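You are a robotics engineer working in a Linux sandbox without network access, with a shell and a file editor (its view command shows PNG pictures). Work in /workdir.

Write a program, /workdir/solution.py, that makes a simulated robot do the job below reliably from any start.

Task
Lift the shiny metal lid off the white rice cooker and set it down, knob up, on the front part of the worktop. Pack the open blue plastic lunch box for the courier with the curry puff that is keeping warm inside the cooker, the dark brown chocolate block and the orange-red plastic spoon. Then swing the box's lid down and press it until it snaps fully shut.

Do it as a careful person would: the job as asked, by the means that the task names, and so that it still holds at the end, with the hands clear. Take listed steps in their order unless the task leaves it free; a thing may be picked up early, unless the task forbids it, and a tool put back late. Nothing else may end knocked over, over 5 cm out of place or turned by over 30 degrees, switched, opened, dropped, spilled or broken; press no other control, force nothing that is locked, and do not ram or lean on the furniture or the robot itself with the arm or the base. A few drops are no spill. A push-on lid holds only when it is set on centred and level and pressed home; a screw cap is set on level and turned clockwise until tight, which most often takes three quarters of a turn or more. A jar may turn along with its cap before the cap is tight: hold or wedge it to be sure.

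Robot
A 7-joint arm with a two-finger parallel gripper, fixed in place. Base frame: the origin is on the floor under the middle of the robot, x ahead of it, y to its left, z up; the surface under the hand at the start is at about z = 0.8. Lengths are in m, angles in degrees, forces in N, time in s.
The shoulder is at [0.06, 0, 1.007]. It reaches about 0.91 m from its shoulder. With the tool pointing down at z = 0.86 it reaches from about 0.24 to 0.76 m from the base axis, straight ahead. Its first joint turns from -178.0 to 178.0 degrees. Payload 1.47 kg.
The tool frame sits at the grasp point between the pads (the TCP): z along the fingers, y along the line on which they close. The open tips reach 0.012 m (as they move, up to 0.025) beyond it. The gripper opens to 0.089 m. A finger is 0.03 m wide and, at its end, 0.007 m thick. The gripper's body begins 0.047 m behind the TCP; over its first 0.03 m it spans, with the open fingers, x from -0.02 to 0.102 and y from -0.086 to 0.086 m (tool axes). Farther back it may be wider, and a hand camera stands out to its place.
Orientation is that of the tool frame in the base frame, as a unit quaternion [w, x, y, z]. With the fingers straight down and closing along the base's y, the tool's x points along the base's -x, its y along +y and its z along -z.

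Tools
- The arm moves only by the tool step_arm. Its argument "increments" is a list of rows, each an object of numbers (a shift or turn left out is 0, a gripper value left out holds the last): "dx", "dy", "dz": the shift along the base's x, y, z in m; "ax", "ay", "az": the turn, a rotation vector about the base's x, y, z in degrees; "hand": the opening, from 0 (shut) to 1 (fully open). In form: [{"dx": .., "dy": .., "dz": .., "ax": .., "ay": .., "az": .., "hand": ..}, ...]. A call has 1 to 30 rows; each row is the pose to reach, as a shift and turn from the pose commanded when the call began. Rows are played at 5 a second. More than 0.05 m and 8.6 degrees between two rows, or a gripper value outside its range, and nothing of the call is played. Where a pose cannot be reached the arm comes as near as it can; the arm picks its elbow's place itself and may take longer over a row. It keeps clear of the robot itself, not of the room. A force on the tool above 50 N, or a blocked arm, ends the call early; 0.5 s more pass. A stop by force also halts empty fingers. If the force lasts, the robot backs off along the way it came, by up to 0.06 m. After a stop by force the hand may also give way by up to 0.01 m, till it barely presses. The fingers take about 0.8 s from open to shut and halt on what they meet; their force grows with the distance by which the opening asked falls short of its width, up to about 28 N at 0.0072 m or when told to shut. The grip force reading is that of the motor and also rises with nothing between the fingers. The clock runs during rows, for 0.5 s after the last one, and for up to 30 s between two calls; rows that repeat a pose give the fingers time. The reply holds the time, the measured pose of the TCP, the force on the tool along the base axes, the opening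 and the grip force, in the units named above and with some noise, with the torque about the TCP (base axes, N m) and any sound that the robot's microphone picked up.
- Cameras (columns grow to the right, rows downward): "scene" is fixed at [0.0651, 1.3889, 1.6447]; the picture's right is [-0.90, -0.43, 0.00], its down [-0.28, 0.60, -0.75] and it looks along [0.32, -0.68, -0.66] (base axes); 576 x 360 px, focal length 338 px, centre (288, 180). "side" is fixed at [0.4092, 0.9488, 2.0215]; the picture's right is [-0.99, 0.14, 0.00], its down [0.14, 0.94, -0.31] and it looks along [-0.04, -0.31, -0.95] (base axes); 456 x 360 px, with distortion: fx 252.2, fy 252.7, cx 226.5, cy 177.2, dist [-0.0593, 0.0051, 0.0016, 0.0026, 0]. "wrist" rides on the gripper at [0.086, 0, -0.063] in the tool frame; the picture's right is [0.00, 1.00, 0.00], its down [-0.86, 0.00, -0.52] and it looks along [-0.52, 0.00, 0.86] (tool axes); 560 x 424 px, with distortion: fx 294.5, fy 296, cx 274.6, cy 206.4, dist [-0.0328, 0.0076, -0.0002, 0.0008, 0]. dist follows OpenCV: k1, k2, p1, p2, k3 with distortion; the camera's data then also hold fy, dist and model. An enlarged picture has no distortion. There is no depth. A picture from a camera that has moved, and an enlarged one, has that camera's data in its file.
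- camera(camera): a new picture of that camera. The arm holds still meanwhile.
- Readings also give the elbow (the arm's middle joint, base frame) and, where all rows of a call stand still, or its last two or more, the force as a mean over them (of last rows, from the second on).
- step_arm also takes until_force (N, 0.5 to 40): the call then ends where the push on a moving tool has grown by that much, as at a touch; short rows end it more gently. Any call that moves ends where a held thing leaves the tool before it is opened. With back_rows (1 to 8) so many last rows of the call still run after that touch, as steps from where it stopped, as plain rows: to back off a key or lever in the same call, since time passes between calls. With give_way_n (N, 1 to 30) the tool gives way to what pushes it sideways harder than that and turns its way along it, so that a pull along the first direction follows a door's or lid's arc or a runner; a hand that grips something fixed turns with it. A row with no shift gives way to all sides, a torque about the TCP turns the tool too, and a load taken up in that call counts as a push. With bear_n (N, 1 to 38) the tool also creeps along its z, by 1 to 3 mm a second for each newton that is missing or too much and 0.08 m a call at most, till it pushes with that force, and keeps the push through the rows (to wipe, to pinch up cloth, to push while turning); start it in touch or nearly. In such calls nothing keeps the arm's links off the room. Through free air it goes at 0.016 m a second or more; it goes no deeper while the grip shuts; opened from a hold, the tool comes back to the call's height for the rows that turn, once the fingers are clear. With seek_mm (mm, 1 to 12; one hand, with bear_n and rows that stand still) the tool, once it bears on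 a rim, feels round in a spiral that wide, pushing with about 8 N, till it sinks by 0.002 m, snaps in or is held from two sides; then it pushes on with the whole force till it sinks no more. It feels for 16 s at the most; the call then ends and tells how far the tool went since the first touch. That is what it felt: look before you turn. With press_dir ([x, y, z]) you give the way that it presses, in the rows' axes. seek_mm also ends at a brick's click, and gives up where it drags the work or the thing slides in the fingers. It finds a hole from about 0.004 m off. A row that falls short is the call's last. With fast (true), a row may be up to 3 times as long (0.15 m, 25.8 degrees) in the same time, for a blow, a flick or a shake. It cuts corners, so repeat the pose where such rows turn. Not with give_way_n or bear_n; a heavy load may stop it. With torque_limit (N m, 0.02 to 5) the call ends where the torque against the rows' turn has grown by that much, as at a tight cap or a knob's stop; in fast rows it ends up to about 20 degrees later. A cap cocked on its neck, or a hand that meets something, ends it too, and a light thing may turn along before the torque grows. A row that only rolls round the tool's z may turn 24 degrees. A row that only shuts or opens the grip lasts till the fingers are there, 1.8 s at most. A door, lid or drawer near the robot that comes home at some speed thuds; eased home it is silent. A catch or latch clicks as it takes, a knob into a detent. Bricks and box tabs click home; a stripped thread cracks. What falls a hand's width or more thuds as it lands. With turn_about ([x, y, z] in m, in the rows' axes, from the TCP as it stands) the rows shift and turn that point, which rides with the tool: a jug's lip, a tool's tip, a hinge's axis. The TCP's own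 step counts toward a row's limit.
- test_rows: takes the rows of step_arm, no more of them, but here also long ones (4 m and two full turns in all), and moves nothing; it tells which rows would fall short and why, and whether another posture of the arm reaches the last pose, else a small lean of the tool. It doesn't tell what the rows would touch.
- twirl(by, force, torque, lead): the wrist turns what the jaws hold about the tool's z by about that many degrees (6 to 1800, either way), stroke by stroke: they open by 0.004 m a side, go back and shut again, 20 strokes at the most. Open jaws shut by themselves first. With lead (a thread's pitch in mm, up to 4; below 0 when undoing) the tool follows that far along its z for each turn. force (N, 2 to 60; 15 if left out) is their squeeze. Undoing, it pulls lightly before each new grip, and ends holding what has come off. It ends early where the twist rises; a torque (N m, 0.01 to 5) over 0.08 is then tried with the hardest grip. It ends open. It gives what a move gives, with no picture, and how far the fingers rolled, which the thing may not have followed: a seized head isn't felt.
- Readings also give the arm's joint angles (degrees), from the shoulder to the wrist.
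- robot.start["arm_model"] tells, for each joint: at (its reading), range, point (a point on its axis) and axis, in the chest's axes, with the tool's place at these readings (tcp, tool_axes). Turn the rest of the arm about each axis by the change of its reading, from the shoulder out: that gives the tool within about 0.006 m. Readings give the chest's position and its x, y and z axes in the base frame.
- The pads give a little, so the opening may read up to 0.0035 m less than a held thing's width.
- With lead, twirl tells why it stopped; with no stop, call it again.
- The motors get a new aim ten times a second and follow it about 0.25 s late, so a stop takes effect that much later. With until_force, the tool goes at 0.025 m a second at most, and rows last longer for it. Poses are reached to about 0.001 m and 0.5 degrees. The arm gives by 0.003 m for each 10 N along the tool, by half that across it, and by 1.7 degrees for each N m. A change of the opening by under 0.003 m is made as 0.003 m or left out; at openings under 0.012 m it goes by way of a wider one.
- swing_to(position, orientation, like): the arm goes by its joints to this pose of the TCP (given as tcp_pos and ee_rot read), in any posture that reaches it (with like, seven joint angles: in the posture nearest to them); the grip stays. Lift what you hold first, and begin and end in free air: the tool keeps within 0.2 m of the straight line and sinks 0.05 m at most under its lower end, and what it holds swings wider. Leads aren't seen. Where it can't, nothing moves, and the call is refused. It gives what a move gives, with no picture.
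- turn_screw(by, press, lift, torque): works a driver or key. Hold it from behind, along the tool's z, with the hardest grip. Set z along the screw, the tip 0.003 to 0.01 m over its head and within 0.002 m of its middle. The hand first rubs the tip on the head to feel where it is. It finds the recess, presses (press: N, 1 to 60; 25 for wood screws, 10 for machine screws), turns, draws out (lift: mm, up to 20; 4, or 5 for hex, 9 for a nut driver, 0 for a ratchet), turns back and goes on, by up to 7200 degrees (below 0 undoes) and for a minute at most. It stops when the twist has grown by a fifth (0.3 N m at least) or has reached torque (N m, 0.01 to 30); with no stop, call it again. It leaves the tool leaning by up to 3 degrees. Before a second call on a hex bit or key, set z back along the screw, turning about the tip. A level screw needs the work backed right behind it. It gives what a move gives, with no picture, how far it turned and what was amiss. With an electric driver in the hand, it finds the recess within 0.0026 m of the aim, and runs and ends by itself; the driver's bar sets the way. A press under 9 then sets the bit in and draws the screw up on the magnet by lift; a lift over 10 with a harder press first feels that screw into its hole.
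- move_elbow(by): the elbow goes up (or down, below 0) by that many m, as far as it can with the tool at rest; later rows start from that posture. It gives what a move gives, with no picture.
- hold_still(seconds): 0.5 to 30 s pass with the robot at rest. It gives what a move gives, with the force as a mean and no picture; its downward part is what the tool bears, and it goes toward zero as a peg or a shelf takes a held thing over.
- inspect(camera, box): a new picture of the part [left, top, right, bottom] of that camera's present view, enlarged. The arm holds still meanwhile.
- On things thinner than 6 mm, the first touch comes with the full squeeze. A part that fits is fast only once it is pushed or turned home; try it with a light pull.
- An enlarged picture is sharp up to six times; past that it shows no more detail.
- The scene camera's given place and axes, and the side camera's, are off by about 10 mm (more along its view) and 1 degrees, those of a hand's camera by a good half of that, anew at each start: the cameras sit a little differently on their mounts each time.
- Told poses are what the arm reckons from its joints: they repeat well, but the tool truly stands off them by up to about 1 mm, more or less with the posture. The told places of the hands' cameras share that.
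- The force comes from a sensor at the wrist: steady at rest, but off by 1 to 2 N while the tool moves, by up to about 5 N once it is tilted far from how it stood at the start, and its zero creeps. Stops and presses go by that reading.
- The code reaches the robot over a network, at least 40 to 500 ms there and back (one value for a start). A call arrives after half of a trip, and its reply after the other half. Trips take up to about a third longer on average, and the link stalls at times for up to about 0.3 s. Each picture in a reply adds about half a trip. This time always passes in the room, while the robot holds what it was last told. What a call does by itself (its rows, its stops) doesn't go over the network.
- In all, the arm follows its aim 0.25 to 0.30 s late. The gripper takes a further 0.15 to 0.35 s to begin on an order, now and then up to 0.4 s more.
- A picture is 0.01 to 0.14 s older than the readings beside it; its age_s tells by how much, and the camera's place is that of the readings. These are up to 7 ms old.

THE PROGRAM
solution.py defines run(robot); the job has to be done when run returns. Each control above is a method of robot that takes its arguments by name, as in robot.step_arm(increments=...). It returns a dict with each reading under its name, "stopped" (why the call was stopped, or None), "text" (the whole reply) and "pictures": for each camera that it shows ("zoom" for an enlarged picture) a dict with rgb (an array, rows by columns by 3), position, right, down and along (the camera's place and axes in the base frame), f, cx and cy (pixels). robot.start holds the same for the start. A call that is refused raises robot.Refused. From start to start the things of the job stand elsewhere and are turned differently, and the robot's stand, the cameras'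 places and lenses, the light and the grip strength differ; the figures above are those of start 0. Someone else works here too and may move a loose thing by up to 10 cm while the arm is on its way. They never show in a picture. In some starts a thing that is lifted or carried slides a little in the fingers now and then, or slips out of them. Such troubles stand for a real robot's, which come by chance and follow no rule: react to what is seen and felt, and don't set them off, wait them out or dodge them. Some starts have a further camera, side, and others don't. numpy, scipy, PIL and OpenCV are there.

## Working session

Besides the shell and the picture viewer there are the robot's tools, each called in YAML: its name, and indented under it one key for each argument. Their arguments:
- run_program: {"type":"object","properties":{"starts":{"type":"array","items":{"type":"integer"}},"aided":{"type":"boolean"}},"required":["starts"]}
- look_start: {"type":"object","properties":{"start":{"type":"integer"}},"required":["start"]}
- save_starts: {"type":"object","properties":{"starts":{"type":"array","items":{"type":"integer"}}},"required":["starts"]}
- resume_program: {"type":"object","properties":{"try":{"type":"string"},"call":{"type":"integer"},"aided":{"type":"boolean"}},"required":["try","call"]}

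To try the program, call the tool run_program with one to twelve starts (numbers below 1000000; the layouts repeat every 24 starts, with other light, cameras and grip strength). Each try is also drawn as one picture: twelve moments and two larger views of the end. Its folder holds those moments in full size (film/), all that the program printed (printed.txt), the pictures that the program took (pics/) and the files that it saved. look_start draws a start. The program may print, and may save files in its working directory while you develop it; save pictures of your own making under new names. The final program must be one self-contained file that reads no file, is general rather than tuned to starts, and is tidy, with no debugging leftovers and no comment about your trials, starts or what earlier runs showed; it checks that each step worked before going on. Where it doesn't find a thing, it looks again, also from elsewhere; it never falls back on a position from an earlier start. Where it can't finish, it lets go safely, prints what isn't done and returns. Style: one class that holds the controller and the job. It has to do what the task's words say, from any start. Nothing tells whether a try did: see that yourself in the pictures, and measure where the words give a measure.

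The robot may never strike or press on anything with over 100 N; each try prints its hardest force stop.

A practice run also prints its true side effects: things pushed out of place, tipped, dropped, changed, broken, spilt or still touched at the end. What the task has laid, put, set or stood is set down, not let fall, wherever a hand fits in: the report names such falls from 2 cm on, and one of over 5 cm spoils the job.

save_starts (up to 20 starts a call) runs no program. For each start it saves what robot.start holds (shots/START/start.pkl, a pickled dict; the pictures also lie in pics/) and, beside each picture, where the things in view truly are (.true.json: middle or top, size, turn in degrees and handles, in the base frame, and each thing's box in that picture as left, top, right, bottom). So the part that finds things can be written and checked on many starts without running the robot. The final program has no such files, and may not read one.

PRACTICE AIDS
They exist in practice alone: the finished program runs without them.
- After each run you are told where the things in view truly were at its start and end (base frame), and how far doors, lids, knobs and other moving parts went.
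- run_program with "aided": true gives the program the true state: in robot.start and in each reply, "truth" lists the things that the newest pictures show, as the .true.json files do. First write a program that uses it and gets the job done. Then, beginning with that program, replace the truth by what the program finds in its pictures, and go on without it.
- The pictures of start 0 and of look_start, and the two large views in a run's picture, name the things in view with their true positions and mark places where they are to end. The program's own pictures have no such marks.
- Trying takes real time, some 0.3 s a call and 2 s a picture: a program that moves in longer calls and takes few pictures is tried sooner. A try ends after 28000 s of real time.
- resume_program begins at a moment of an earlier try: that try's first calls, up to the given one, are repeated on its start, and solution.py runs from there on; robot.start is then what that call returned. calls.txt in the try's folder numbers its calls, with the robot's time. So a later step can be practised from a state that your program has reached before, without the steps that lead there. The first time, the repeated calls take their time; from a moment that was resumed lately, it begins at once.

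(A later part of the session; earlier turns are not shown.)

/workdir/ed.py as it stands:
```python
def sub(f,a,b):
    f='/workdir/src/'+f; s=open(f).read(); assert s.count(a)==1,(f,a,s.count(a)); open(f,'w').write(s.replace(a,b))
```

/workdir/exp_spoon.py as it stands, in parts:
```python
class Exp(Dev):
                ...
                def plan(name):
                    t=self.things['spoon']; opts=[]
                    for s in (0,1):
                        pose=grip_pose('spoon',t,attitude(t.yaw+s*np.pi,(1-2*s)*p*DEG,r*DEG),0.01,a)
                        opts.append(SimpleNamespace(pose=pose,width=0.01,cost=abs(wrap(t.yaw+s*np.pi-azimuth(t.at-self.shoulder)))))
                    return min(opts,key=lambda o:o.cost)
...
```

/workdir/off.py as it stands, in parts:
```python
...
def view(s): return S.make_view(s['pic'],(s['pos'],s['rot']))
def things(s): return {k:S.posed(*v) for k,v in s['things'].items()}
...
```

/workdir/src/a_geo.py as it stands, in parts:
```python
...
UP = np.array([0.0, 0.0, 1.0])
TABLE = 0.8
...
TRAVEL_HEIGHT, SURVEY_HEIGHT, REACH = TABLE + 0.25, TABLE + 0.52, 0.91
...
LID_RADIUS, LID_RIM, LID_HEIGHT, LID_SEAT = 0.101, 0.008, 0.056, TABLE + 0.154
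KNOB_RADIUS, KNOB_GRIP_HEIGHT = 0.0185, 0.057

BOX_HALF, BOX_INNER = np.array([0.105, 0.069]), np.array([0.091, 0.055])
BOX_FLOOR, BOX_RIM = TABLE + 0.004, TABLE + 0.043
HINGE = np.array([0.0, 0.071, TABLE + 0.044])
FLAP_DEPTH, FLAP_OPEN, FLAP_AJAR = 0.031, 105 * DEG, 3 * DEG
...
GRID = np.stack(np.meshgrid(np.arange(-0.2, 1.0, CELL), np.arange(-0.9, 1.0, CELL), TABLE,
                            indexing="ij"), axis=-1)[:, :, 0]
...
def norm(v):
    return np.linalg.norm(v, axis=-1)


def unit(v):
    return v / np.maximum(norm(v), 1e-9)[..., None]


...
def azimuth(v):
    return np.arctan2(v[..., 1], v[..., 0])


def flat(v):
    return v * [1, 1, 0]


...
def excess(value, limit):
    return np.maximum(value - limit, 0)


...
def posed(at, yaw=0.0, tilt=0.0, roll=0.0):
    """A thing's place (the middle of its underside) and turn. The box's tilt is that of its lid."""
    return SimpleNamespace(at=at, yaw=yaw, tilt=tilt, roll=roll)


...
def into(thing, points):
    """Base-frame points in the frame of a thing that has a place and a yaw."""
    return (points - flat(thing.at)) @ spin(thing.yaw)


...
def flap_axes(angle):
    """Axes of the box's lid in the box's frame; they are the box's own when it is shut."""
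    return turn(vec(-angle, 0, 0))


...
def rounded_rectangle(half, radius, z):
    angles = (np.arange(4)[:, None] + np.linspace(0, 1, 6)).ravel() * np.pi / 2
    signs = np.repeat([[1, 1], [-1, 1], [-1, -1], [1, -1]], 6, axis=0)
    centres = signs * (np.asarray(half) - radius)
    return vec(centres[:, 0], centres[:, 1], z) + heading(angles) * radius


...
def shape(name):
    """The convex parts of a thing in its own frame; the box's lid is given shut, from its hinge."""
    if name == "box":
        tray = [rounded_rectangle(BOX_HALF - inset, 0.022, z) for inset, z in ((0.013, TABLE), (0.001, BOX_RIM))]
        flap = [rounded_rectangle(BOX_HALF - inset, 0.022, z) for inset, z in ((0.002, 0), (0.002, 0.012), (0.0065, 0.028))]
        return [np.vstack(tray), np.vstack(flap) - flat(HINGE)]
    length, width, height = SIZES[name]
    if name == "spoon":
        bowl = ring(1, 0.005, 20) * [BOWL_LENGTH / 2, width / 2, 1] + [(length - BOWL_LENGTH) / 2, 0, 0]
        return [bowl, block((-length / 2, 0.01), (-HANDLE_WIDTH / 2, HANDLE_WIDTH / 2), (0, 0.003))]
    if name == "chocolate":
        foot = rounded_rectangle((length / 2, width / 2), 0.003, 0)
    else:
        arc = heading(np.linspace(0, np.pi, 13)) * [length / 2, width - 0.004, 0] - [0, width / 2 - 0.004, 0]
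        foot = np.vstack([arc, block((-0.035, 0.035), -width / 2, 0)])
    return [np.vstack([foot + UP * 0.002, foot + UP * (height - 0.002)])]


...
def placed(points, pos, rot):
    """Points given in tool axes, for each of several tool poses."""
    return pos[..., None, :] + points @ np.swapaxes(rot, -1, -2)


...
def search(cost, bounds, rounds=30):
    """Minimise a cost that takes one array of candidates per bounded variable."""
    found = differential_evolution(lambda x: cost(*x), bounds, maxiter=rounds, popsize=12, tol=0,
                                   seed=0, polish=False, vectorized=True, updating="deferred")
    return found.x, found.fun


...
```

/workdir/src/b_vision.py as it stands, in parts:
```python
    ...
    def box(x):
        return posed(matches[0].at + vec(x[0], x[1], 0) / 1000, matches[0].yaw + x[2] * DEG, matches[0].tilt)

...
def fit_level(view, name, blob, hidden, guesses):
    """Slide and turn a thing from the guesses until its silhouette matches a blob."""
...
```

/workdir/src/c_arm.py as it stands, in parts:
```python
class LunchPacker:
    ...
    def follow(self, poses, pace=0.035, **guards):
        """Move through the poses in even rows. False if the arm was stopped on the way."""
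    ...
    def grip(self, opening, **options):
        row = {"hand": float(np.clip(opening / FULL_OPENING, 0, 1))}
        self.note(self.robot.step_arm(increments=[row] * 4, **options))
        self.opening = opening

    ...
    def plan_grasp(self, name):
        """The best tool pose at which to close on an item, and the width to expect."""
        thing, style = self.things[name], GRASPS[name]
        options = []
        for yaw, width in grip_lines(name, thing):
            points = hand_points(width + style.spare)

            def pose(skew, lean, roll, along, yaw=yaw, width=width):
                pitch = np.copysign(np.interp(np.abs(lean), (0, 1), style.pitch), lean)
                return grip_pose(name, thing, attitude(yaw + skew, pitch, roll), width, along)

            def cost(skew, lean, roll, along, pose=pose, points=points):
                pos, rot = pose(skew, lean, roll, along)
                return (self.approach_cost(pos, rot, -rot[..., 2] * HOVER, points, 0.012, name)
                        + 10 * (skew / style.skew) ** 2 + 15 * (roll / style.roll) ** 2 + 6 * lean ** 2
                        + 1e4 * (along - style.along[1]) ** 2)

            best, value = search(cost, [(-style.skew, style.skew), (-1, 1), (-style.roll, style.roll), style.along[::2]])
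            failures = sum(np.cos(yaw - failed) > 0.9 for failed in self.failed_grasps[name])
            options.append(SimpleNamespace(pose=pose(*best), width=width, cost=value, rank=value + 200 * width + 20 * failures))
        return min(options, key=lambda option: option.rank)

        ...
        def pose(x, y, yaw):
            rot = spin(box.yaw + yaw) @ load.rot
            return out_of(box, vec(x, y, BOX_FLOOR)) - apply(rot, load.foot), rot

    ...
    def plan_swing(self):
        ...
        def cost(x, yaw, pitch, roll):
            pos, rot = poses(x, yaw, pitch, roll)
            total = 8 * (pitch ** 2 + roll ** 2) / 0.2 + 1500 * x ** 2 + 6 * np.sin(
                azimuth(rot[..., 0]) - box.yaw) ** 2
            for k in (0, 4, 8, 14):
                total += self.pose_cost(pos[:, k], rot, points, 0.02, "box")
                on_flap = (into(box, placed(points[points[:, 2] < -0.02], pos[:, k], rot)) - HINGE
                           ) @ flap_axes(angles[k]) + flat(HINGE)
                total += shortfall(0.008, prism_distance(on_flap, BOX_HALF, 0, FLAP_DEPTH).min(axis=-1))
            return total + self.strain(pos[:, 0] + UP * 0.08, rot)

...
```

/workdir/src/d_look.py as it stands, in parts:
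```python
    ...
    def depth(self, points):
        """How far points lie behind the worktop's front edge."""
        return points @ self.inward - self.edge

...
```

```bash
cd /workdir && cat src/d_look.py
```

```text
    # ----------------------------------------------------------- looking

    def take_picture(self):
        return make_view(self.robot.camera(camera="wrist")["pictures"]["wrist"], (self.pos, self.rot))

    def develop(self, view):
        """A view with its camera's true place, the pixels that the hand hides and its colour masks."""
        view = remounted(view, *self.mount)
        view.hidden = silhouette(view, [placed(part, *view.tool) for part in finger_parts(self.reply["grip_width"])])
        view.hidden[[0, -1]] = view.hidden[:, [0, -1]] = True
        view.masks = colour_masks(view, self.tint)
        return view

    def look(self):
        return self.develop(self.take_picture())

    def depth(self, points):
        """How far points lie behind the worktop's front edge."""
        return points @ self.inward - self.edge

    def footing(self, view, pixel, height):
        """The place on the pot's floor, the box's floor or the worktop under a thing seen at this pixel."""
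        in_pot, in_box, on_table = (flat(cast(view, pixel, floor + height)) + UP * floor
                                    for floor in (POT_FLOOR, BOX_FLOOR, TABLE))
        if "cooker" in self.things and norm(flat(in_pot - self.things["cooker"].at)) < POT_RADIUS:
            return in_pot
        return in_box if np.all(np.abs(into(self.things["box"], in_box)[:2]) < BOX_HALF) else on_table

    def may_lie_at(self, place):
        """Whether a place is within reach, on the worktop and not under the cooker or its lid."""
        covered = any(self.distances(name, place + UP * 0.005) < 0 for name in self.things.keys() & {"lid", "cooker"})
        return norm(place - self.shoulder) < REACH and self.depth(place) > -0.02 and not covered

    def match_item(self, view, name):
        """The best match for an item among the patches of its colour that lie in the open or in the pot."""
        colour, hidden = view.masks[name], view.hidden | (grown(view.masks["spoon"], 2) & (name != "spoon"))
        if name == "curry puff":
            mouths = [out_of(self.things["box"], rounded_rectangle(BOX_HALF - 0.004, 0.02, BOX_RIM)),
                      out_of(self.things["cooker"], ring(POT_RADIUS - 0.003, POT_RIM))]
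            colour = colour | (view.masks["yellow"] & silhouette(view, mouths))
        open_ground = view.masks["pale"] | view.masks["box"]
        yaws = np.arange(0, np.pi if name == "chocolate" else 2 * np.pi, np.pi / 4)
        matches = []
        for blob, middle in blobs(colour & ~hidden, 40):
            at = self.footing(view, middle, SIZES[name][2] / 2)
            size = blob.sum() / max(silhouette(view, solids(name, posed(at))).sum(), 1)
            around = grown(blob, 7) & ~grown(blob, 4) & ~hidden
            in_the_open = np.sum(around & open_ground) > 0.45 * np.sum(around)
            if 0.25 < size < 3 and self.may_lie_at(at) and (in_the_open or at[2] == POT_FLOOR):
                blob = trimmed(view, blob)
                level = fit_level(view, name, blob, hidden, [posed(at, yaw) for yaw in yaws])
                matches.append(level)
                if name == "spoon" and level and level.score < 0.88 and level.shown > 0.8:
                    matches.append(self.match_propped(level, blob))
        return best_of(matches)

    def match_propped(self, level, blob):
        """The spoon lying on other things, if that explains the blob clearly better than lying level."""
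        before = self.things.get("spoon")
        propped = fit_propped(level, blob, [before]) if hasattr(before, "view") else None
        if not propped or propped.score < 0.82:
            propped = fit_propped(level, blob, [])
        return propped if propped.score > level.score + 0.05 and propped.at[2] > level.at[2] + 0.008 else None

    def match_box(self, view):
        """The best match for the box, with its lid open or down."""
        matches = []
        for blob, middle in blobs(grown(view.masks["box"], 3, -3), 2500):
            at = cast(view, middle, BOX_RIM) - UP * (BOX_RIM - TABLE)
            guesses = [posed(at - heading(yaw + np.pi / 2) * 0.05, yaw, FLAP_OPEN) for yaw in np.arange(12) * np.pi / 6]
            matches.append(fit_level(view, "box", blob, view.hidden, guesses))
            if "box" in self.things:
                matches.append(fit_level(view, "box", blob, view.hidden, [posed(at, self.things["box"].yaw, FLAP_AJAR)]))
        return best_of(matches)

    def match_lid(self, view):
        """The best match for the upright lid, on the cooker or on the worktop."""
        on_cooker = norm(flat(GRID - self.things["cooker"].at)) < 0.12
        places = [flat(GRID[peak(metal_discs([view], foot) * allowed)]) + UP * foot
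                  for foot, allowed in ((LID_SEAT, on_cooker), (TABLE, ~on_cooker))]
        return best_of([fit_lid(view, place) for place in places])

    def spot(self, name, view=None):
        """Look for a thing and note its pose. False if it is not in plain view."""
        view = view or self.look()
        if name == "curry puff":
            sheet = patch(flat(self.things["cooker"].at) + UP * POT_RIM, POT_RADIUS + 0.11, 0.0015)
            rim = circle_scores([view], sheet, POT_RADIUS)
            if rim.max() > 0.8:
                self.things["cooker"] = posed(sheet[peak(rim)])
        match = (self.match_item(view, name) if name in SIZES
                 else self.match_box(view) if name == "box" else self.match_lid(view))
        if not is_plain(match):
            return False
        if name == "chocolate" and name in self.things:
            match.yaw = self.things[name].yaw + wrap(2 * (match.yaw - self.things[name].yaw)) / 2
        self.things[name] = match
        return True

    def box_is_in_place(self):
        """Whether the box, seen from close by, stands where it was."""
        view, box = self.look(), self.things["box"]
        blue = grown(view.masks["box"], -2, 2)
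        wider = [part[:, None] + block(*[(-0.008, 0.008)] * 3) for part in solids("box", box)]
        allowed = silhouette(view, [part.reshape(-1, 3) for part in wider])
        tray = silhouette(view, [out_of(box, rounded_rectangle(BOX_INNER, 0.02, BOX_RIM))]) & ~view.hidden
        strays = sum(np.sum(blob & ~allowed) for blob, _ in blobs(blue, 2500) if np.any(blob & allowed))
        return strays < 1200 and np.sum(tray & blue) >= 0.3 * np.sum(tray)

    def search_places(self, name):
        """Places at which to look for a thing: where it was last, around the box, then all along the worktop."""
        box = self.things["box"]
        last = self.things[name].at if name in self.things else self.last_places.get(name, box.at)
        free = GRID[(self.headroom > 0.05) & (np.abs(self.depth(GRID) - 0.2) < 0.1) & (norm(GRID - self.shoulder) < 0.72)]
        places = [last]
        for place in [box.at, out_of(box, [0, 0.22, TABLE])] + list(free[np.argsort(norm(free - last))][::7]):
            if norm(flat(np.array(places) - place)).min() > 0.17 and on_map(self.headroom, place) > 0:
                places.append(place)
        return places

    def find(self, name):
        """Look down on a thing; where it does not show, look elsewhere and from higher up."""
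        if not self.load and self.opening < FULL_OPENING:
            self.grip(FULL_OPENING)
        places = self.search_places(name)
        near = 0.33 if name in ("box", "curry puff") else 0.26
        for place, distance in [(places[0], near)] + [(place, 0.42) for place in places]:
            plan = self.plan_view(place, distance)
            if plan.cost < UNSAFE:
                self.travel(*plan.pose)
                if self.spot(name):
                    return
        raise RuntimeError(f"cannot find the {name}")

    def look_around(self, bearing, height, attitudes):
        """Pictures from one place high over the worktop, with the hand at each yaw and pitch."""
        eye, pictures = flat(self.shoulder) + heading(bearing) * 0.38 + UP * height, []
        for yaw, pitch in attitudes:
            rot = attitude(bearing + yaw * DEG, pitch * DEG)
            self.swing(eye - rot @ self.camera_place, rot)
            pictures.append(self.take_picture())
        return pictures

    def middle_bearing(self, pictures):
        """The bearing halfway between the box and the bare worktop within reach."""
        self.tint = worktop_tint(pictures)
        views = [self.develop(picture) for picture in pictures]
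        ways = GRID - self.shoulder
        total = 1e-3 * unit(self.pos - self.shoulder)
        for kind in ("box", "worktop"):
            cells = (votes(views, [grown(view.masks[kind], -4) for view in views]) > 0.5) & (norm(ways) < 0.7)
            total += unit(flat(ways[cells].sum(axis=0))) * min(cells.sum() / 200, 1)
        return azimuth(total)

    def calibrate(self, pictures):
        """Find how the hand's camera truly sits, and with it the box. Gives the corrected views."""
        self.tint, self.mount = worktop_tint(pictures), [mount_shift(pictures), np.zeros(3)]
        matches = [self.match_box(self.develop(picture)) for picture in pictures]
        best = best_of(matches)
        if not is_plain(best):
            raise RuntimeError("cannot find the box")
        agreeing = [match for match in matches if is_plain(match) and not has_moved(best, match, 0.02, 8 * DEG)]
        self.mount[1], self.things["box"] = mount_twist(agreeing)
        return [self.develop(picture) for picture in pictures]

    def map_clutter(self, views):
        """Map how far each place is from unknown things, at any low height and at that of the hand."""
        known = [part for name in self.things.keys() - {"lid", "cooker"} for part in solids(name, self.things[name])]
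        covered = [grown(silhouette(view, known), 7) & ~view.hidden for view in views]
        cluttered = [~(view.masks["pale"] | view.hidden | cover) for view, cover in zip(views, covered)]
        from_cooker = flat(GRID - self.things["cooker"].at)
        cooker = norm(from_cooker) < np.where(from_cooker @ self.inward < -0.03, LEVER_REACH + 0.025, COOKER_RADIUS)
        maps = []
        for height in TABLE + np.array([0, 0.06, 0.09]):
            bare = ((votes(views, [view.masks["pale"] for view in views], height) > 0.6)
                    | ((votes(views, covered, height) > 0.5) & (votes(views, cluttered, height) < 0.5)))
            maps.append(signed_distance(grown(bare | cooker | (self.depth(GRID) < 0.02), 2, -2)))
        self.room, self.headroom = np.min(maps, axis=0), maps[1]
        along = np.cross(UP, self.inward)
        roomy = (self.room > 0.08) & (np.abs(self.depth(GRID) - LID_DEPTH) < 0.06)
        self.open_end = along * np.sign(np.sum(from_cooker[roomy] @ along))

    def find_cooker(self, views):
        """Take a close look at the likeliest metal discs in the views until one is the cooker's lid."""
        discs = metal_discs(views, LID_SEAT) * (self.depth(GRID) > 0.1) * (norm(GRID - self.shoulder) < REACH)
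        while discs.max() > 0.4:
            at = flat(GRID[peak(discs)]) + UP * LID_SEAT
            self.things["cooker"] = posed(at)
            self.map_clutter(views)
            self.travel(*self.plan_view(at, 0.28).pose)
            if self.spot("lid"):
                self.things["cooker"] = posed(self.things["lid"].at)
                return self.map_clutter(views)
            discs[norm(flat(GRID - at)) < 0.08] = 0
        raise RuntimeError("cannot find the cooker")

    def survey(self):
        """Calibrate the hand's camera, find the things of the job and map the worktop."""
        self.grip(FULL_OPENING)
        out = flat(self.pos - self.shoulder)
        self.follow([(self.pos - unit(out) * excess(norm(out), 0.4) + UP * excess(SURVEY_HEIGHT - 0.05, self.pos[2]), self.rot)])
        self.pictures += self.look_around(azimuth(out), SURVEY_HEIGHT + 0.04, [(0, 24)])
        bearing = self.middle_bearing(self.pictures) + next(self.survey_turns)
        self.pictures += self.look_around(bearing, SURVEY_HEIGHT, [(0, 24), (75, 55), (0, 55), (-75, 55)])
        views = self.calibrate(self.pictures)
        self.inward, self.edge = front_edge(views)
        self.find_cooker(views)
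        beside_box = self.things["box"].at + self.open_end * 0.3
        self.travel(*self.plan_view(beside_box + self.inward * (LID_DEPTH - self.depth(beside_box)), 0.45).pose)
        views.append(self.look())
        for name in ("chocolate", "spoon"):
            match = best_of([self.match_item(view, name) for view in views])
            if is_plain(match):
                self.things[name] = posed(match.at, match.yaw)
            else:
                self.find(name)
        self.map_clutter(views)
        self.last_places["curry puff"] = flat(self.things["cooker"].at) + UP * POT_FLOOR
```

```bash
cd /workdir && cat src/e_job.py src/y_dev.py src/z_run.py
```

```text
    # ----------------------------------------------------------- the job

    def is_packed(self, name):
        """Whether an item lies wholly inside the box and low enough for the lid."""
        if name not in self.things:
            return False
        points = into(self.things["box"], np.vstack(solids(name, self.things[name])))
        return prism_distance(points, BOX_HALF - 0.002, 0, BOX_RIM + 0.015).max() < 0

    def is_holding(self, name, width):
        """Whether the fingers press on something of about this width."""
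        least = 1 if name == "curry puff" else 5
        slack = 0.005 if name == "spoon" else 0.01
        return self.reply["grasp_force"] > least and abs(self.reply["grip_width"] - width) < slack

    def line_up(self, name):
        """Bring the open fingers close over a thing, looking at it on the way. Gives the grasp."""
        for _ in range(5):
            plan = self.plan_knob_grasp() if name == "lid" else self.plan_grasp(name)
            if plan.cost > UNSAFE:
                self.find(name)
                continue
            thing = self.things[name]
            pos, rot = plan.pose
            self.travel(pos - rot[:, 2] * HOVER, rot)
            self.grip(plan.width + GRASPS[name].spare)
            for close in (False, True):
                seen = self.spot(name)
                if not seen or has_moved(thing, self.things[name], 0.012, 12 * DEG):
                    break
                pos, rot = carried(plan.pose, thing, self.things[name])
                if close:
                    return pos, rot, plan.width
                if not self.follow([(pos - rot[:, 2] * 0.056, rot)], 0.005, until_force=6):
                    raise RuntimeError(f"the hand met something over the {name}")
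            self.withdraw()
            if not seen:
                self.find(name)
        raise RuntimeError(f"could not line up on the {name}")

    def pick(self, name):
        """Take a thing and lift it off its footing."""
        pos, rot, width = self.line_up(name)
        self.failed_grasps[name].append(azimuth(rot[:, 0]))
        propped = self.things[name].at[2] > BOX_FLOOR + 0.004
        end = pos - UP * (0 if name != "spoon" else 0.01 if propped else 0.004)
        self.follow([(pos - rot[:, 2] * 0.04, rot), (end, rot)], 0.005, until_force=3.5)
        if self.pos[2] - pos[2] > (0.012 if name == "lid" else 0.004):
            raise RuntimeError(f"the hand met something over the {name}")
        if name == "curry puff":
            self.squeeze(width)
        elif name == "chocolate":
            self.grip(width - 0.006)
        else:
            self.grip(0, give_way_n=4) if name == "lid" else self.grip(0)
        if not self.is_holding(name, width):
            raise RuntimeError(f"missed the {name}")
        self.failed_grasps[name].clear()
        self.load = as_load(name, self.things.pop(name), (self.pos, self.rot), width)
        if name == "lid":
            self.shift(UP * 0.03, 0.01)
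            if self.pos[2] > POT_RIM + LID_HEIGHT:
                self.shift(-self.inward * 0.05, 0.02)
        else:
            self.shift(-rot[:, 2] * 0.012, 0.006)
        self.check_load()

    def check_load(self):
        """Make sure that the load is still there, and tighten a grip on the puff that has gone slack."""
        if self.load.name == "curry puff" and 0.7 < self.reply["grasp_force"] < 2.9:
            self.grip(self.opening - SMALLEST_GRIP_STEP)
        if not self.is_holding(self.load.name, self.load.width):
            raise RuntimeError(f"lost the {self.load.name}")

    def set_down(self, pose, place):
        """Lower what is held until it stands, then let go and back away."""
        pos, rot = pose
        self.go((pos + UP * CARRY_HEIGHT, rot), pace=0.02)
        for _ in range(2):
            touched = self.touch(pos - UP * 0.02, rot, 2.5)
            self.check_load()
            if self.pos[2] - pos[2] < 0.005:
                break
        if self.pos[2] - pos[2] > 0.024 or not touched:
            self.go((pos + UP * CARRY_HEIGHT, rot), pace=0.02)
            raise RuntimeError(f"found no footing for the {self.load.name}")
        load, self.load = self.load, None
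        self.things[load.name] = place
        self.grip(self.reply["grip_width"] + RELEASE_SPARE * (2 if load.name == "lid" else 1))
        clear = self.pos - self.rot[:, 2] * 0.02
        self.go((clear, self.rot), (clear + UP * 0.08, self.rot), pace=0.02)

    def withdraw(self):
        """Back the hand out of where it is, along its fingers."""
        inside = "cooker" in self.things and norm(flat(self.pos - self.things["cooker"].at)) < COOKER_RADIUS
        height = POT_RIM + 0.03 if inside else TABLE + (0.085 if self.load else 0.13)
        if self.pos[2] < height:
            self.follow([(self.pos + self.rot[:, 2] * (height - self.pos[2]) / self.rot[2, 2], self.rot)], 0.02)

    def move_lid(self):
        """Lift the lid off the cooker and stand it on the front part of the worktop."""
        if not self.load:
            if "lid" not in self.things:
                self.find("lid")
            self.pick("lid")
        plan = self.plan_lid_spot(self.load)
        self.travel(plan.pose[0] + UP * CARRY_HEIGHT, plan.pose[1])
        self.room = np.minimum(self.room, norm(GRID - plan.place.at) + 0.05)  # Any further try goes elsewhere.
        self.set_down(plan.pose, plan.place)
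        self.find("lid")
        if norm(self.things["lid"].at - plan.place.at) > 0.04:
            raise RuntimeError("the lid is not where it was put")

    def pack(self, name):
        """Put one item on the floor of the box."""
        if not self.load:
            if name not in self.things:
                self.find(name)
            if self.is_packed(name) and (len(self.failed_grasps[name]) > 3 or self.plan_grasp(name).cost > TIGHT):
                return
            self.pick(name)
        confirmed = False
        for _ in range(4):
            if self.things["box"].tilt < FLAP_OPEN:
                raise RuntimeError("the box's lid has come down")
            plan = self.plan_packing(name)
            self.withdraw()
            self.check_load()
            self.travel(plan.pose[0] + UP * CARRY_HEIGHT, plan.pose[1])
            if confirmed or self.box_is_in_place():
                return self.set_down(plan.pose, plan.place)
            confirmed = self.confirm_box()
        raise RuntimeError("could not line up on the box")

    def confirm_box(self):
        """Find the box anew and move what is packed along with it. True if it stands where it stood."""
        before, packed = self.things["box"], list(filter(self.is_packed, SIZES))
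        self.find("box")
        box = self.things["box"]
        for name in packed:
            item = self.things[name]
            self.things[name] = posed(out_of(box, into(before, item.at)), item.yaw + box.yaw - before.yaw)
        return box.tilt == before.tilt and not has_moved(before, box, 0.01, 6 * DEG)

    def missing_items(self):
        """Look into the box and name the items that are not in it."""
        self.find("box")
        for name in SIZES:
            if not self.spot(name, self.things["box"].view) and name in self.things:
                self.last_places[name] = self.things.pop(name).at
        return [name for name in SIZES if not self.is_packed(name)]

    def swing_flap(self):
        """Push the box's lid over until it lies on the box."""
        plan = self.plan_swing()
        self.grip(0)
        self.travel(plan.way[0] + UP * 0.07, plan.rot)
        if not self.box_is_in_place():
            if not self.confirm_box():
                raise RuntimeError("the box has moved")
            self.grip(0)
            self.travel(plan.way[0] + UP * 0.07, plan.rot)
        if self.touch(plan.way[0], plan.rot, 3):
            self.shift(UP * 0.06)
            self.find("box")
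            raise RuntimeError("the hand met something behind the box")
        self.follow([(pos, plan.rot) for pos in plan.way[1:]], 0.02, until_force=12)
        self.shift(UP * 0.05)
        self.things["box"].tilt = FLAP_AJAR
        self.find("box")
        if self.things["box"].tilt > FLAP_AJAR:
            raise RuntimeError("the box's lid is still up")

    def snap_flap(self):
        """Press the lid at its catch, harder each time, until it stays down."""
        pos, rot = self.plan_press()
        self.grip(0)
        self.travel(pos + UP * 0.04, rot)
        for force in (14, 24, 38):
            self.touch(pos - UP * 0.02, rot, force)
            clicked = "click" in self.reply["text"]
            self.shift(UP * 0.018, 0.006)
            self.touch(pos - UP * 0.006, rot, 2)
            standing = self.pos[2] - pos[2]
            self.shift(UP * 0.008, 0.006)
            if standing < (0.004 if clicked else 0.002):
                self.shift(UP * 0.08)
                return
        raise RuntimeError("the box's lid does not snap shut")

    def close_box(self):
        if self.things["box"].tilt > FLAP_AJAR:
            self.swing_flap()
        self.snap_flap()

    def persist(self, step, *arguments):
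        """Run a step; after a mishap, free the hand and try again."""
        for tries_left in reversed(range(8)):
            try:
                return step(*arguments)
            except (RuntimeError, self.robot.Refused) as mishap:
                print(f"{step.__name__}: {mishap}")
                if not tries_left:
                    raise
                self.recover()

    def recover(self):
        self.note(self.robot.hold_still(seconds=1))
        if self.load and not self.is_holding(self.load.name, self.load.width):
            over_pot = norm(flat(self.pos - self.things["cooker"].at)) < POT_RADIUS
            floor = TABLE if not over_pot else LID_SEAT if self.load.name == "lid" else POT_FLOOR
            self.last_places[self.load.name], self.load = flat(self.pos) + UP * floor, None
        if not self.load and self.reply["grasp_force"] > 1.5 and self.reply["grip_width"] > 0.004:
            self.grip(self.reply["grip_width"] + RELEASE_SPARE)
        self.withdraw()

    def let_go(self):
        """Stand what is still held on whatever is under it and lift the hand clear."""
        if self.load:
            self.touch(self.pos + self.rot[:, 2] * (TABLE - self.pos[2]) / self.rot[2, 2], self.rot, 3)
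            self.load = None
            self.grip(self.reply["grip_width"] + RELEASE_SPARE)
        self.withdraw()
        self.follow([(self.pos + UP * np.clip(TRAVEL_HEIGHT - self.pos[2], 0, 0.15), self.rot)])

    def run(self):
        to_do = ["set the cooker's lid down"] + [f"pack the {name}" for name in SIZES] + ["shut the box"]
        try:
            self.persist(self.survey)
            self.persist(self.move_lid)
            to_do.pop(0)
            missing = list(SIZES)
            for _ in range(3):
                for name in missing:
                    self.persist(self.pack, name)
                    to_do.remove(f"pack the {name}")
                missing = self.persist(self.missing_items)
                to_do = [f"pack the {name}" for name in missing] + to_do[-1:]
                if not missing:
                    self.persist(self.close_box)
                    to_do = []
                    break
        except (RuntimeError, self.robot.Refused) as mishap:
            print(f"Giving up: {mishap}")
        self.let_go()
        print("Not done: " + ", ".join(to_do) if to_do else "The lunch box is packed and shut.")


import pickle, time, traceback
class Dev(LunchPacker):
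    def __init__(self, robot):
        self.shots = []; self.log = open('log.txt', 'w'); self.t0 = time.process_time(); self.costs = []; self.tag = 'survey'
        super().__init__(robot)
        self.keep('start', robot.start)
    def say(self, *a):
        print(*a, file=self.log, flush=True)
    def recover(self):
        self.say('RECOVER', traceback.format_exc().strip().split('\n')[-1][:150]); super().recover()
    def note(self, reply):
        super().note(reply)
        extra = [l for l in reply['text'].split('\n') if l.startswith('heard')]
        self.say(f"  t{reply['clock']:.0f}", reply['tcp_pos'], 'F', reply['force'], 'w', reply['grip_width'], reply['grasp_force'], [int(j) for j in reply['joint angles']], (reply['stopped'] or '').replace('the force on the tool changed by as much as was asked', 'touch').split('; the commanded')[0], *extra)
    def keep(self, tag, r):
        pic = dict(r['pictures']['wrist']); pic['rgb'] = cv2.imencode('.png', pic['rgb'])[1]
        things = {k: (t.at, t.yaw, t.tilt, t.roll) for k, t in self.things.items()}
        self.shots.append(dict(tag=tag, cam='wrist', pic=pic, truth=r.get('truth'), pos=self.pos, rot=self.rot, width=self.reply['grip_width'], load=self.load and vars(self.load), things=things, clock=self.reply['clock']))
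        self.say('PIC', len(self.shots) - 1, tag)
    def take_picture(self):
        r = self.robot.camera(camera='wrist'); self.keep(self.tag, r)
        return make_view(r['pictures']['wrist'], (self.pos, self.rot))
    def find_cooker(self, views):
        super().find_cooker(views); self.tag = 'overview'
    def look_around(self, *a):
        self.tag = 'survey'; return super().look_around(*a)
    def spot(self, name, view=None):
        self.tag = 'spot ' + name; old = self.things.get(name); t0 = time.process_time()
        ok = super().spot(name, view); t = self.things.get(name)
        if ok: self.say('SEEN', name, np.round(t.at, 4), round(t.yaw / DEG), round(t.tilt / DEG), f'score {t.score:.2f} shown {t.shown:.2f}', old and ('MOVED' if has_moved(old, t, 0.012, 12 * DEG) else '') + f' d {norm(t.at - old.at) * 1000:.0f}', f'{time.process_time() - t0:.1f}s')
        else: self.say('UNSEEN', name)
        return ok
    def box_is_in_place(self):
        self.tag = 'check box'; ok = super().box_is_in_place(); self.say('BOX', 'ok' if ok else 'MOVED'); return ok
    def survey(self):
        super().survey()
        self.say('SURVEY', np.round(self.mount[0] * 1000, 1), np.round(self.mount[1] / DEG, 2), self.tint, round(azimuth(self.inward) / DEG), self.edge, {k: (np.round(t.at, 3).tolist(), round(t.yaw / DEG)) for k, t in self.things.items()})
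        pickle.dump((self.room, self.headroom, self.inward, self.edge), open('maps.pkl', 'wb'))
    def travel(self, pos, rot):
        t = time.process_time(); super().travel(pos, rot); self.say(f'TRAVEL {time.process_time() - t:.1f}s', self.load and self.load.name)
    def run(self):
        try: super().run()
        finally:
            pickle.dump(self.shots, open('shots.pkl', 'wb'))
            print(' '.join(self.costs), f"cpu {time.process_time() - self.t0:.0f} t {self.reply['clock']:.0f}")

def _wrap(name):
    def f(self, *a):
        t = time.process_time(); p = getattr(LunchPacker, name)(self, *a)
        rot = p.rot if hasattr(p, 'rot') else p.pose[1]; pos = p.way[0] if hasattr(p, 'way') else p.pose[0]
        s = self.polar(pos, rot, self.posture(pos, rot).joints[6])
        a = [x for x in a if isinstance(x, str)]
        self.say('PLAN', name, *a, f'cost {p.cost:.1f}', np.round(pos, 3), 'r %.2f' % s[0], 'yaw,lean', np.round(s[2:] / DEG), f'{time.process_time() - t:.1f}s')
        if name != 'plan_view' and (name != 'plan_lid_spot' or self.load): self.costs.append(f"{name[5:7]}{(a[0][:2] if a else '')}={p.cost:.0f}")
        return p
    return f
for _n in ('plan_grasp', 'plan_knob_grasp', 'plan_packing', 'plan_lid_spot', 'plan_swing', 'plan_view'):
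    setattr(Dev, _n, _wrap(_n))

def run(robot):
    Dev(robot).run()


def run(robot):
    LunchPacker(robot).run()
```

```bash
cd /workdir && grep -n -B6 -A8 "held thing left" runs/029_start123/log.txt | cut -c1-170; awk 'length>120 {print FILENAME": "FNR": "length}' src/[a-e]_*.py; python3 - <<'E'
import re
s=''.join(open('/workdir/src/'+f).read() for f in ['a_geo.py','b_vision.py','c_arm.py','d_look.py','e_job.py','z_run.py'])
for n in set(re.findall(r'\b[A-Z][A-Z_]{2,}\b',s))|set(re.findall(r'def (\w+)',s)):
    c=len(re.findall(r'\b'+n+r'\b',s))
    if c<2: print('unused',n)
E
python3 -m pyflakes --version; python3 -m pylint --version; cat ed.py
```

```text
71-PIC 12 spot curry puff
72-SEEN curry puff [ 0.653  -0.3196  0.842 ] 134 0 score 0.89 shown 1.00  d 1 0.1s
73-  t96 [0.6503, -0.3093, 0.9265] F [0.1, -0.3, 0.6] w 0.0583 0.0 [-21, 32, -4, 82, -7, 54, 23] 
74-PIC 13 spot curry puff
75-SEEN curry puff [ 0.6527 -0.3194  0.842 ] 135 0 score 0.89 shown 1.00  d 0 0.1s
76-  t100 [0.6572, -0.3211, 0.8734] F [0.1, 0.3, 0.6] w 0.0583 0.1 [-22, 38, -4, 82, -7, 49, 22] 
77:  t102 [0.6572, -0.3207, 0.8727] F [0.0, 0.1, 0.6] w 0.0437 0.1 [-22, 38, -4, 82, -7, 49, 22] stopped in row 4: the held thing left the tool
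78-  t103 [0.6572, -0.3207, 0.8727] F [-0.1, 0.1, 0.6] w 0.0437 0.0 [-22, 38, -4, 82, -7, 49, 22] 
79-  t104 [0.6572, -0.3206, 0.8729] F [0.1, 0.2, 0.8] w 0.0401 5.4 [-22, 38, -4, 82, -7, 49, 22] 
80-  t106 [0.6572, -0.3207, 0.8729] F [0.0, 0.2, 0.9] w 0.0401 4.6 [-22, 38, -4, 82, -7, 49, 22] 
81-  t107 [0.6554, -0.3183, 0.8842] F [0.3, 0.1, 0.1] w 0.0401 4.9 [-22, 36, -4, 82, -7, 50, 22] 
82-PLAN plan_packing curry puff cost 0.2 [ 0.299 -0.25   0.835] r 0.35 yaw,lean [-33. -11.  -8.] 1.6s
83-  t111 [0.6446, -0.2943, 0.9902] F [0.2, -0.3, 0.0] w 0.0401 4.9 [-20, 28, -4, 78, -7, 62, 22] 
84-  t114 [0.4069, -0.1746, 1.0277] F [0.1, -0.2, 0.1] w 0.0401 4.7 [-17, -25, -3, 134, -12, 61, 28] 
85-  t118 [0.2993, -0.2509, 0.8923] F [0.4, 0.4, 0.1] w 0.0401 4.9 [-34, -22, -6, 154, -21, 43, 53] 
src/a_geo.py: 192: 124
src/c_arm.py: 243: 121
src/c_arm.py: 245: 128
src/d_look.py: 74: 121
src/d_look.py: 115: 122
src/d_look.py: 202: 129
unused KNOB_GRIP_HEIGHT
unused __init__
unused RETR_EXTERNAL
unused FILLED
unused BORDER_REPLICATE
unused MORPH_ELLIPSE
unused CHAIN_APPROX_NONE
def sub(f,a,b):
    f='/workdir/src/'+f; s=open(f).read(); assert s.count(a)==1,(f,a,s.count(a)); open(f,'w').write(s.replace(a,b))
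python3.13: No module named pyflakes
python3.13: No module named pylint
```

```bash
cd /workdir && cp -r src src_v3 && python3 - <<'E'
from ed import sub
sub('a_geo.py','KNOB_RADIUS, KNOB_GRIP_HEIGHT = 0.0185, 0.057','KNOB_RADIUS = 0.0185')
sub('a_geo.py','''        tray = [rounded_rectangle(BOX_HALF - inset, 0.022, z) for inset, z in ((0.013, TABLE), (0.001, BOX_RIM))]
        flap = [rounded_rectangle(BOX_HALF - inset, 0.022, z) for inset, z in ((0.002, 0), (0.002, 0.012), (0.0065, 0.028))]
        return [np.vstack(tray), np.vstack(flap) - flat(HINGE)]
''','''        tray, flap = (np.vstack([rounded_rectangle(BOX_HALF - inset, 0.022, z) for inset, z in levels])
                      for levels in ([(0.013, TABLE), (0.001, BOX_RIM)], [(0.002, 0), (0.002, 0.012), (0.0065, 0.028)]))
        return [tray, flap - flat(HINGE)]
''')
sub('c_arm.py','''            best, value = search(cost, [(-style.skew, style.skew), (-1, 1), (-style.roll, style.roll), style.along[::2]])
''','''            bounds = [(-style.skew, style.skew), (-1, 1), (-style.roll, style.roll), style.along[::2]]
            best, value = search(cost, bounds)
''')
sub('c_arm.py','''            options.append(SimpleNamespace(pose=pose(*best), width=width, cost=value, rank=value + 200 * width + 20 * failures))
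''','''            rank = value + 200 * width + 20 * failures
            options.append(SimpleNamespace(pose=pose(*best), width=width, cost=value, rank=rank))
''')
sub('c_arm.py','''            total = 8 * (pitch ** 2 + roll ** 2) / 0.2 + 1500 * x ** 2 + 6 * np.sin(
                azimuth(rot[..., 0]) - box.yaw) ** 2
''','''            total = 40 * (pitch ** 2 + roll ** 2) + 1500 * x ** 2 + 6 * np.sin(azimuth(rot[..., 0]) - box.yaw) ** 2
''')
sub('c_arm.py','''                on_flap = (into(box, placed(points[points[:, 2] < -0.02], pos[:, k], rot)) - HINGE
                           ) @ flap_axes(angles[k]) + flat(HINGE)
''','''                body = into(box, placed(points[points[:, 2] < -0.02], pos[:, k], rot))
                on_flap = (body - HINGE) @ flap_axes(angles[k]) + flat(HINGE)
''')
sub('d_look.py','''                matches.append(fit_level(view, "box", blob, view.hidden, [posed(at, self.things["box"].yaw, FLAP_AJAR)]))
''','''                lid_down = posed(at, self.things["box"].yaw, FLAP_AJAR)
                matches.append(fit_level(view, "box", blob, view.hidden, [lid_down]))
''')
sub('d_look.py','''        free = GRID[(self.headroom > 0.05) & (np.abs(self.depth(GRID) - 0.2) < 0.1) & (norm(GRID - self.shoulder) < 0.72)]
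''','''        in_front, in_reach = np.abs(self.depth(GRID) - 0.2) < 0.1, norm(GRID - self.shoulder) < 0.72
        free = GRID[(self.headroom > 0.05) & in_front & in_reach]
''')
sub('d_look.py','''        self.follow([(self.pos - unit(out) * excess(norm(out), 0.4) + UP * excess(SURVEY_HEIGHT - 0.05, self.pos[2]), self.rot)])
''','''        in_and_up = -unit(out) * excess(norm(out), 0.4) + UP * excess(SURVEY_HEIGHT - 0.05, self.pos[2])
        self.follow([(self.pos + in_and_up, self.rot)])
''')
sub('e_job.py','''        else:
            self.grip(0, give_way_n=4) if name == "lid" else self.grip(0)
''','''        elif name == "lid":
            self.grip(0, give_way_n=4)
        else:
            self.grip(0)
''')
sub('e_job.py','''        self.room = np.minimum(self.room, norm(GRID - plan.place.at) + 0.05)  # Any further try goes elsewhere.
''','''        # Should the lid not come to stand here, the next spot has to be another.
        self.room = np.minimum(self.room, norm(GRID - plan.place.at) + 0.05)
''')
E
./build.sh dev; awk 'length>120 {print FILENAME": "FNR": "length}' src/[a-e]_*.py
```

```text
(no output)
```

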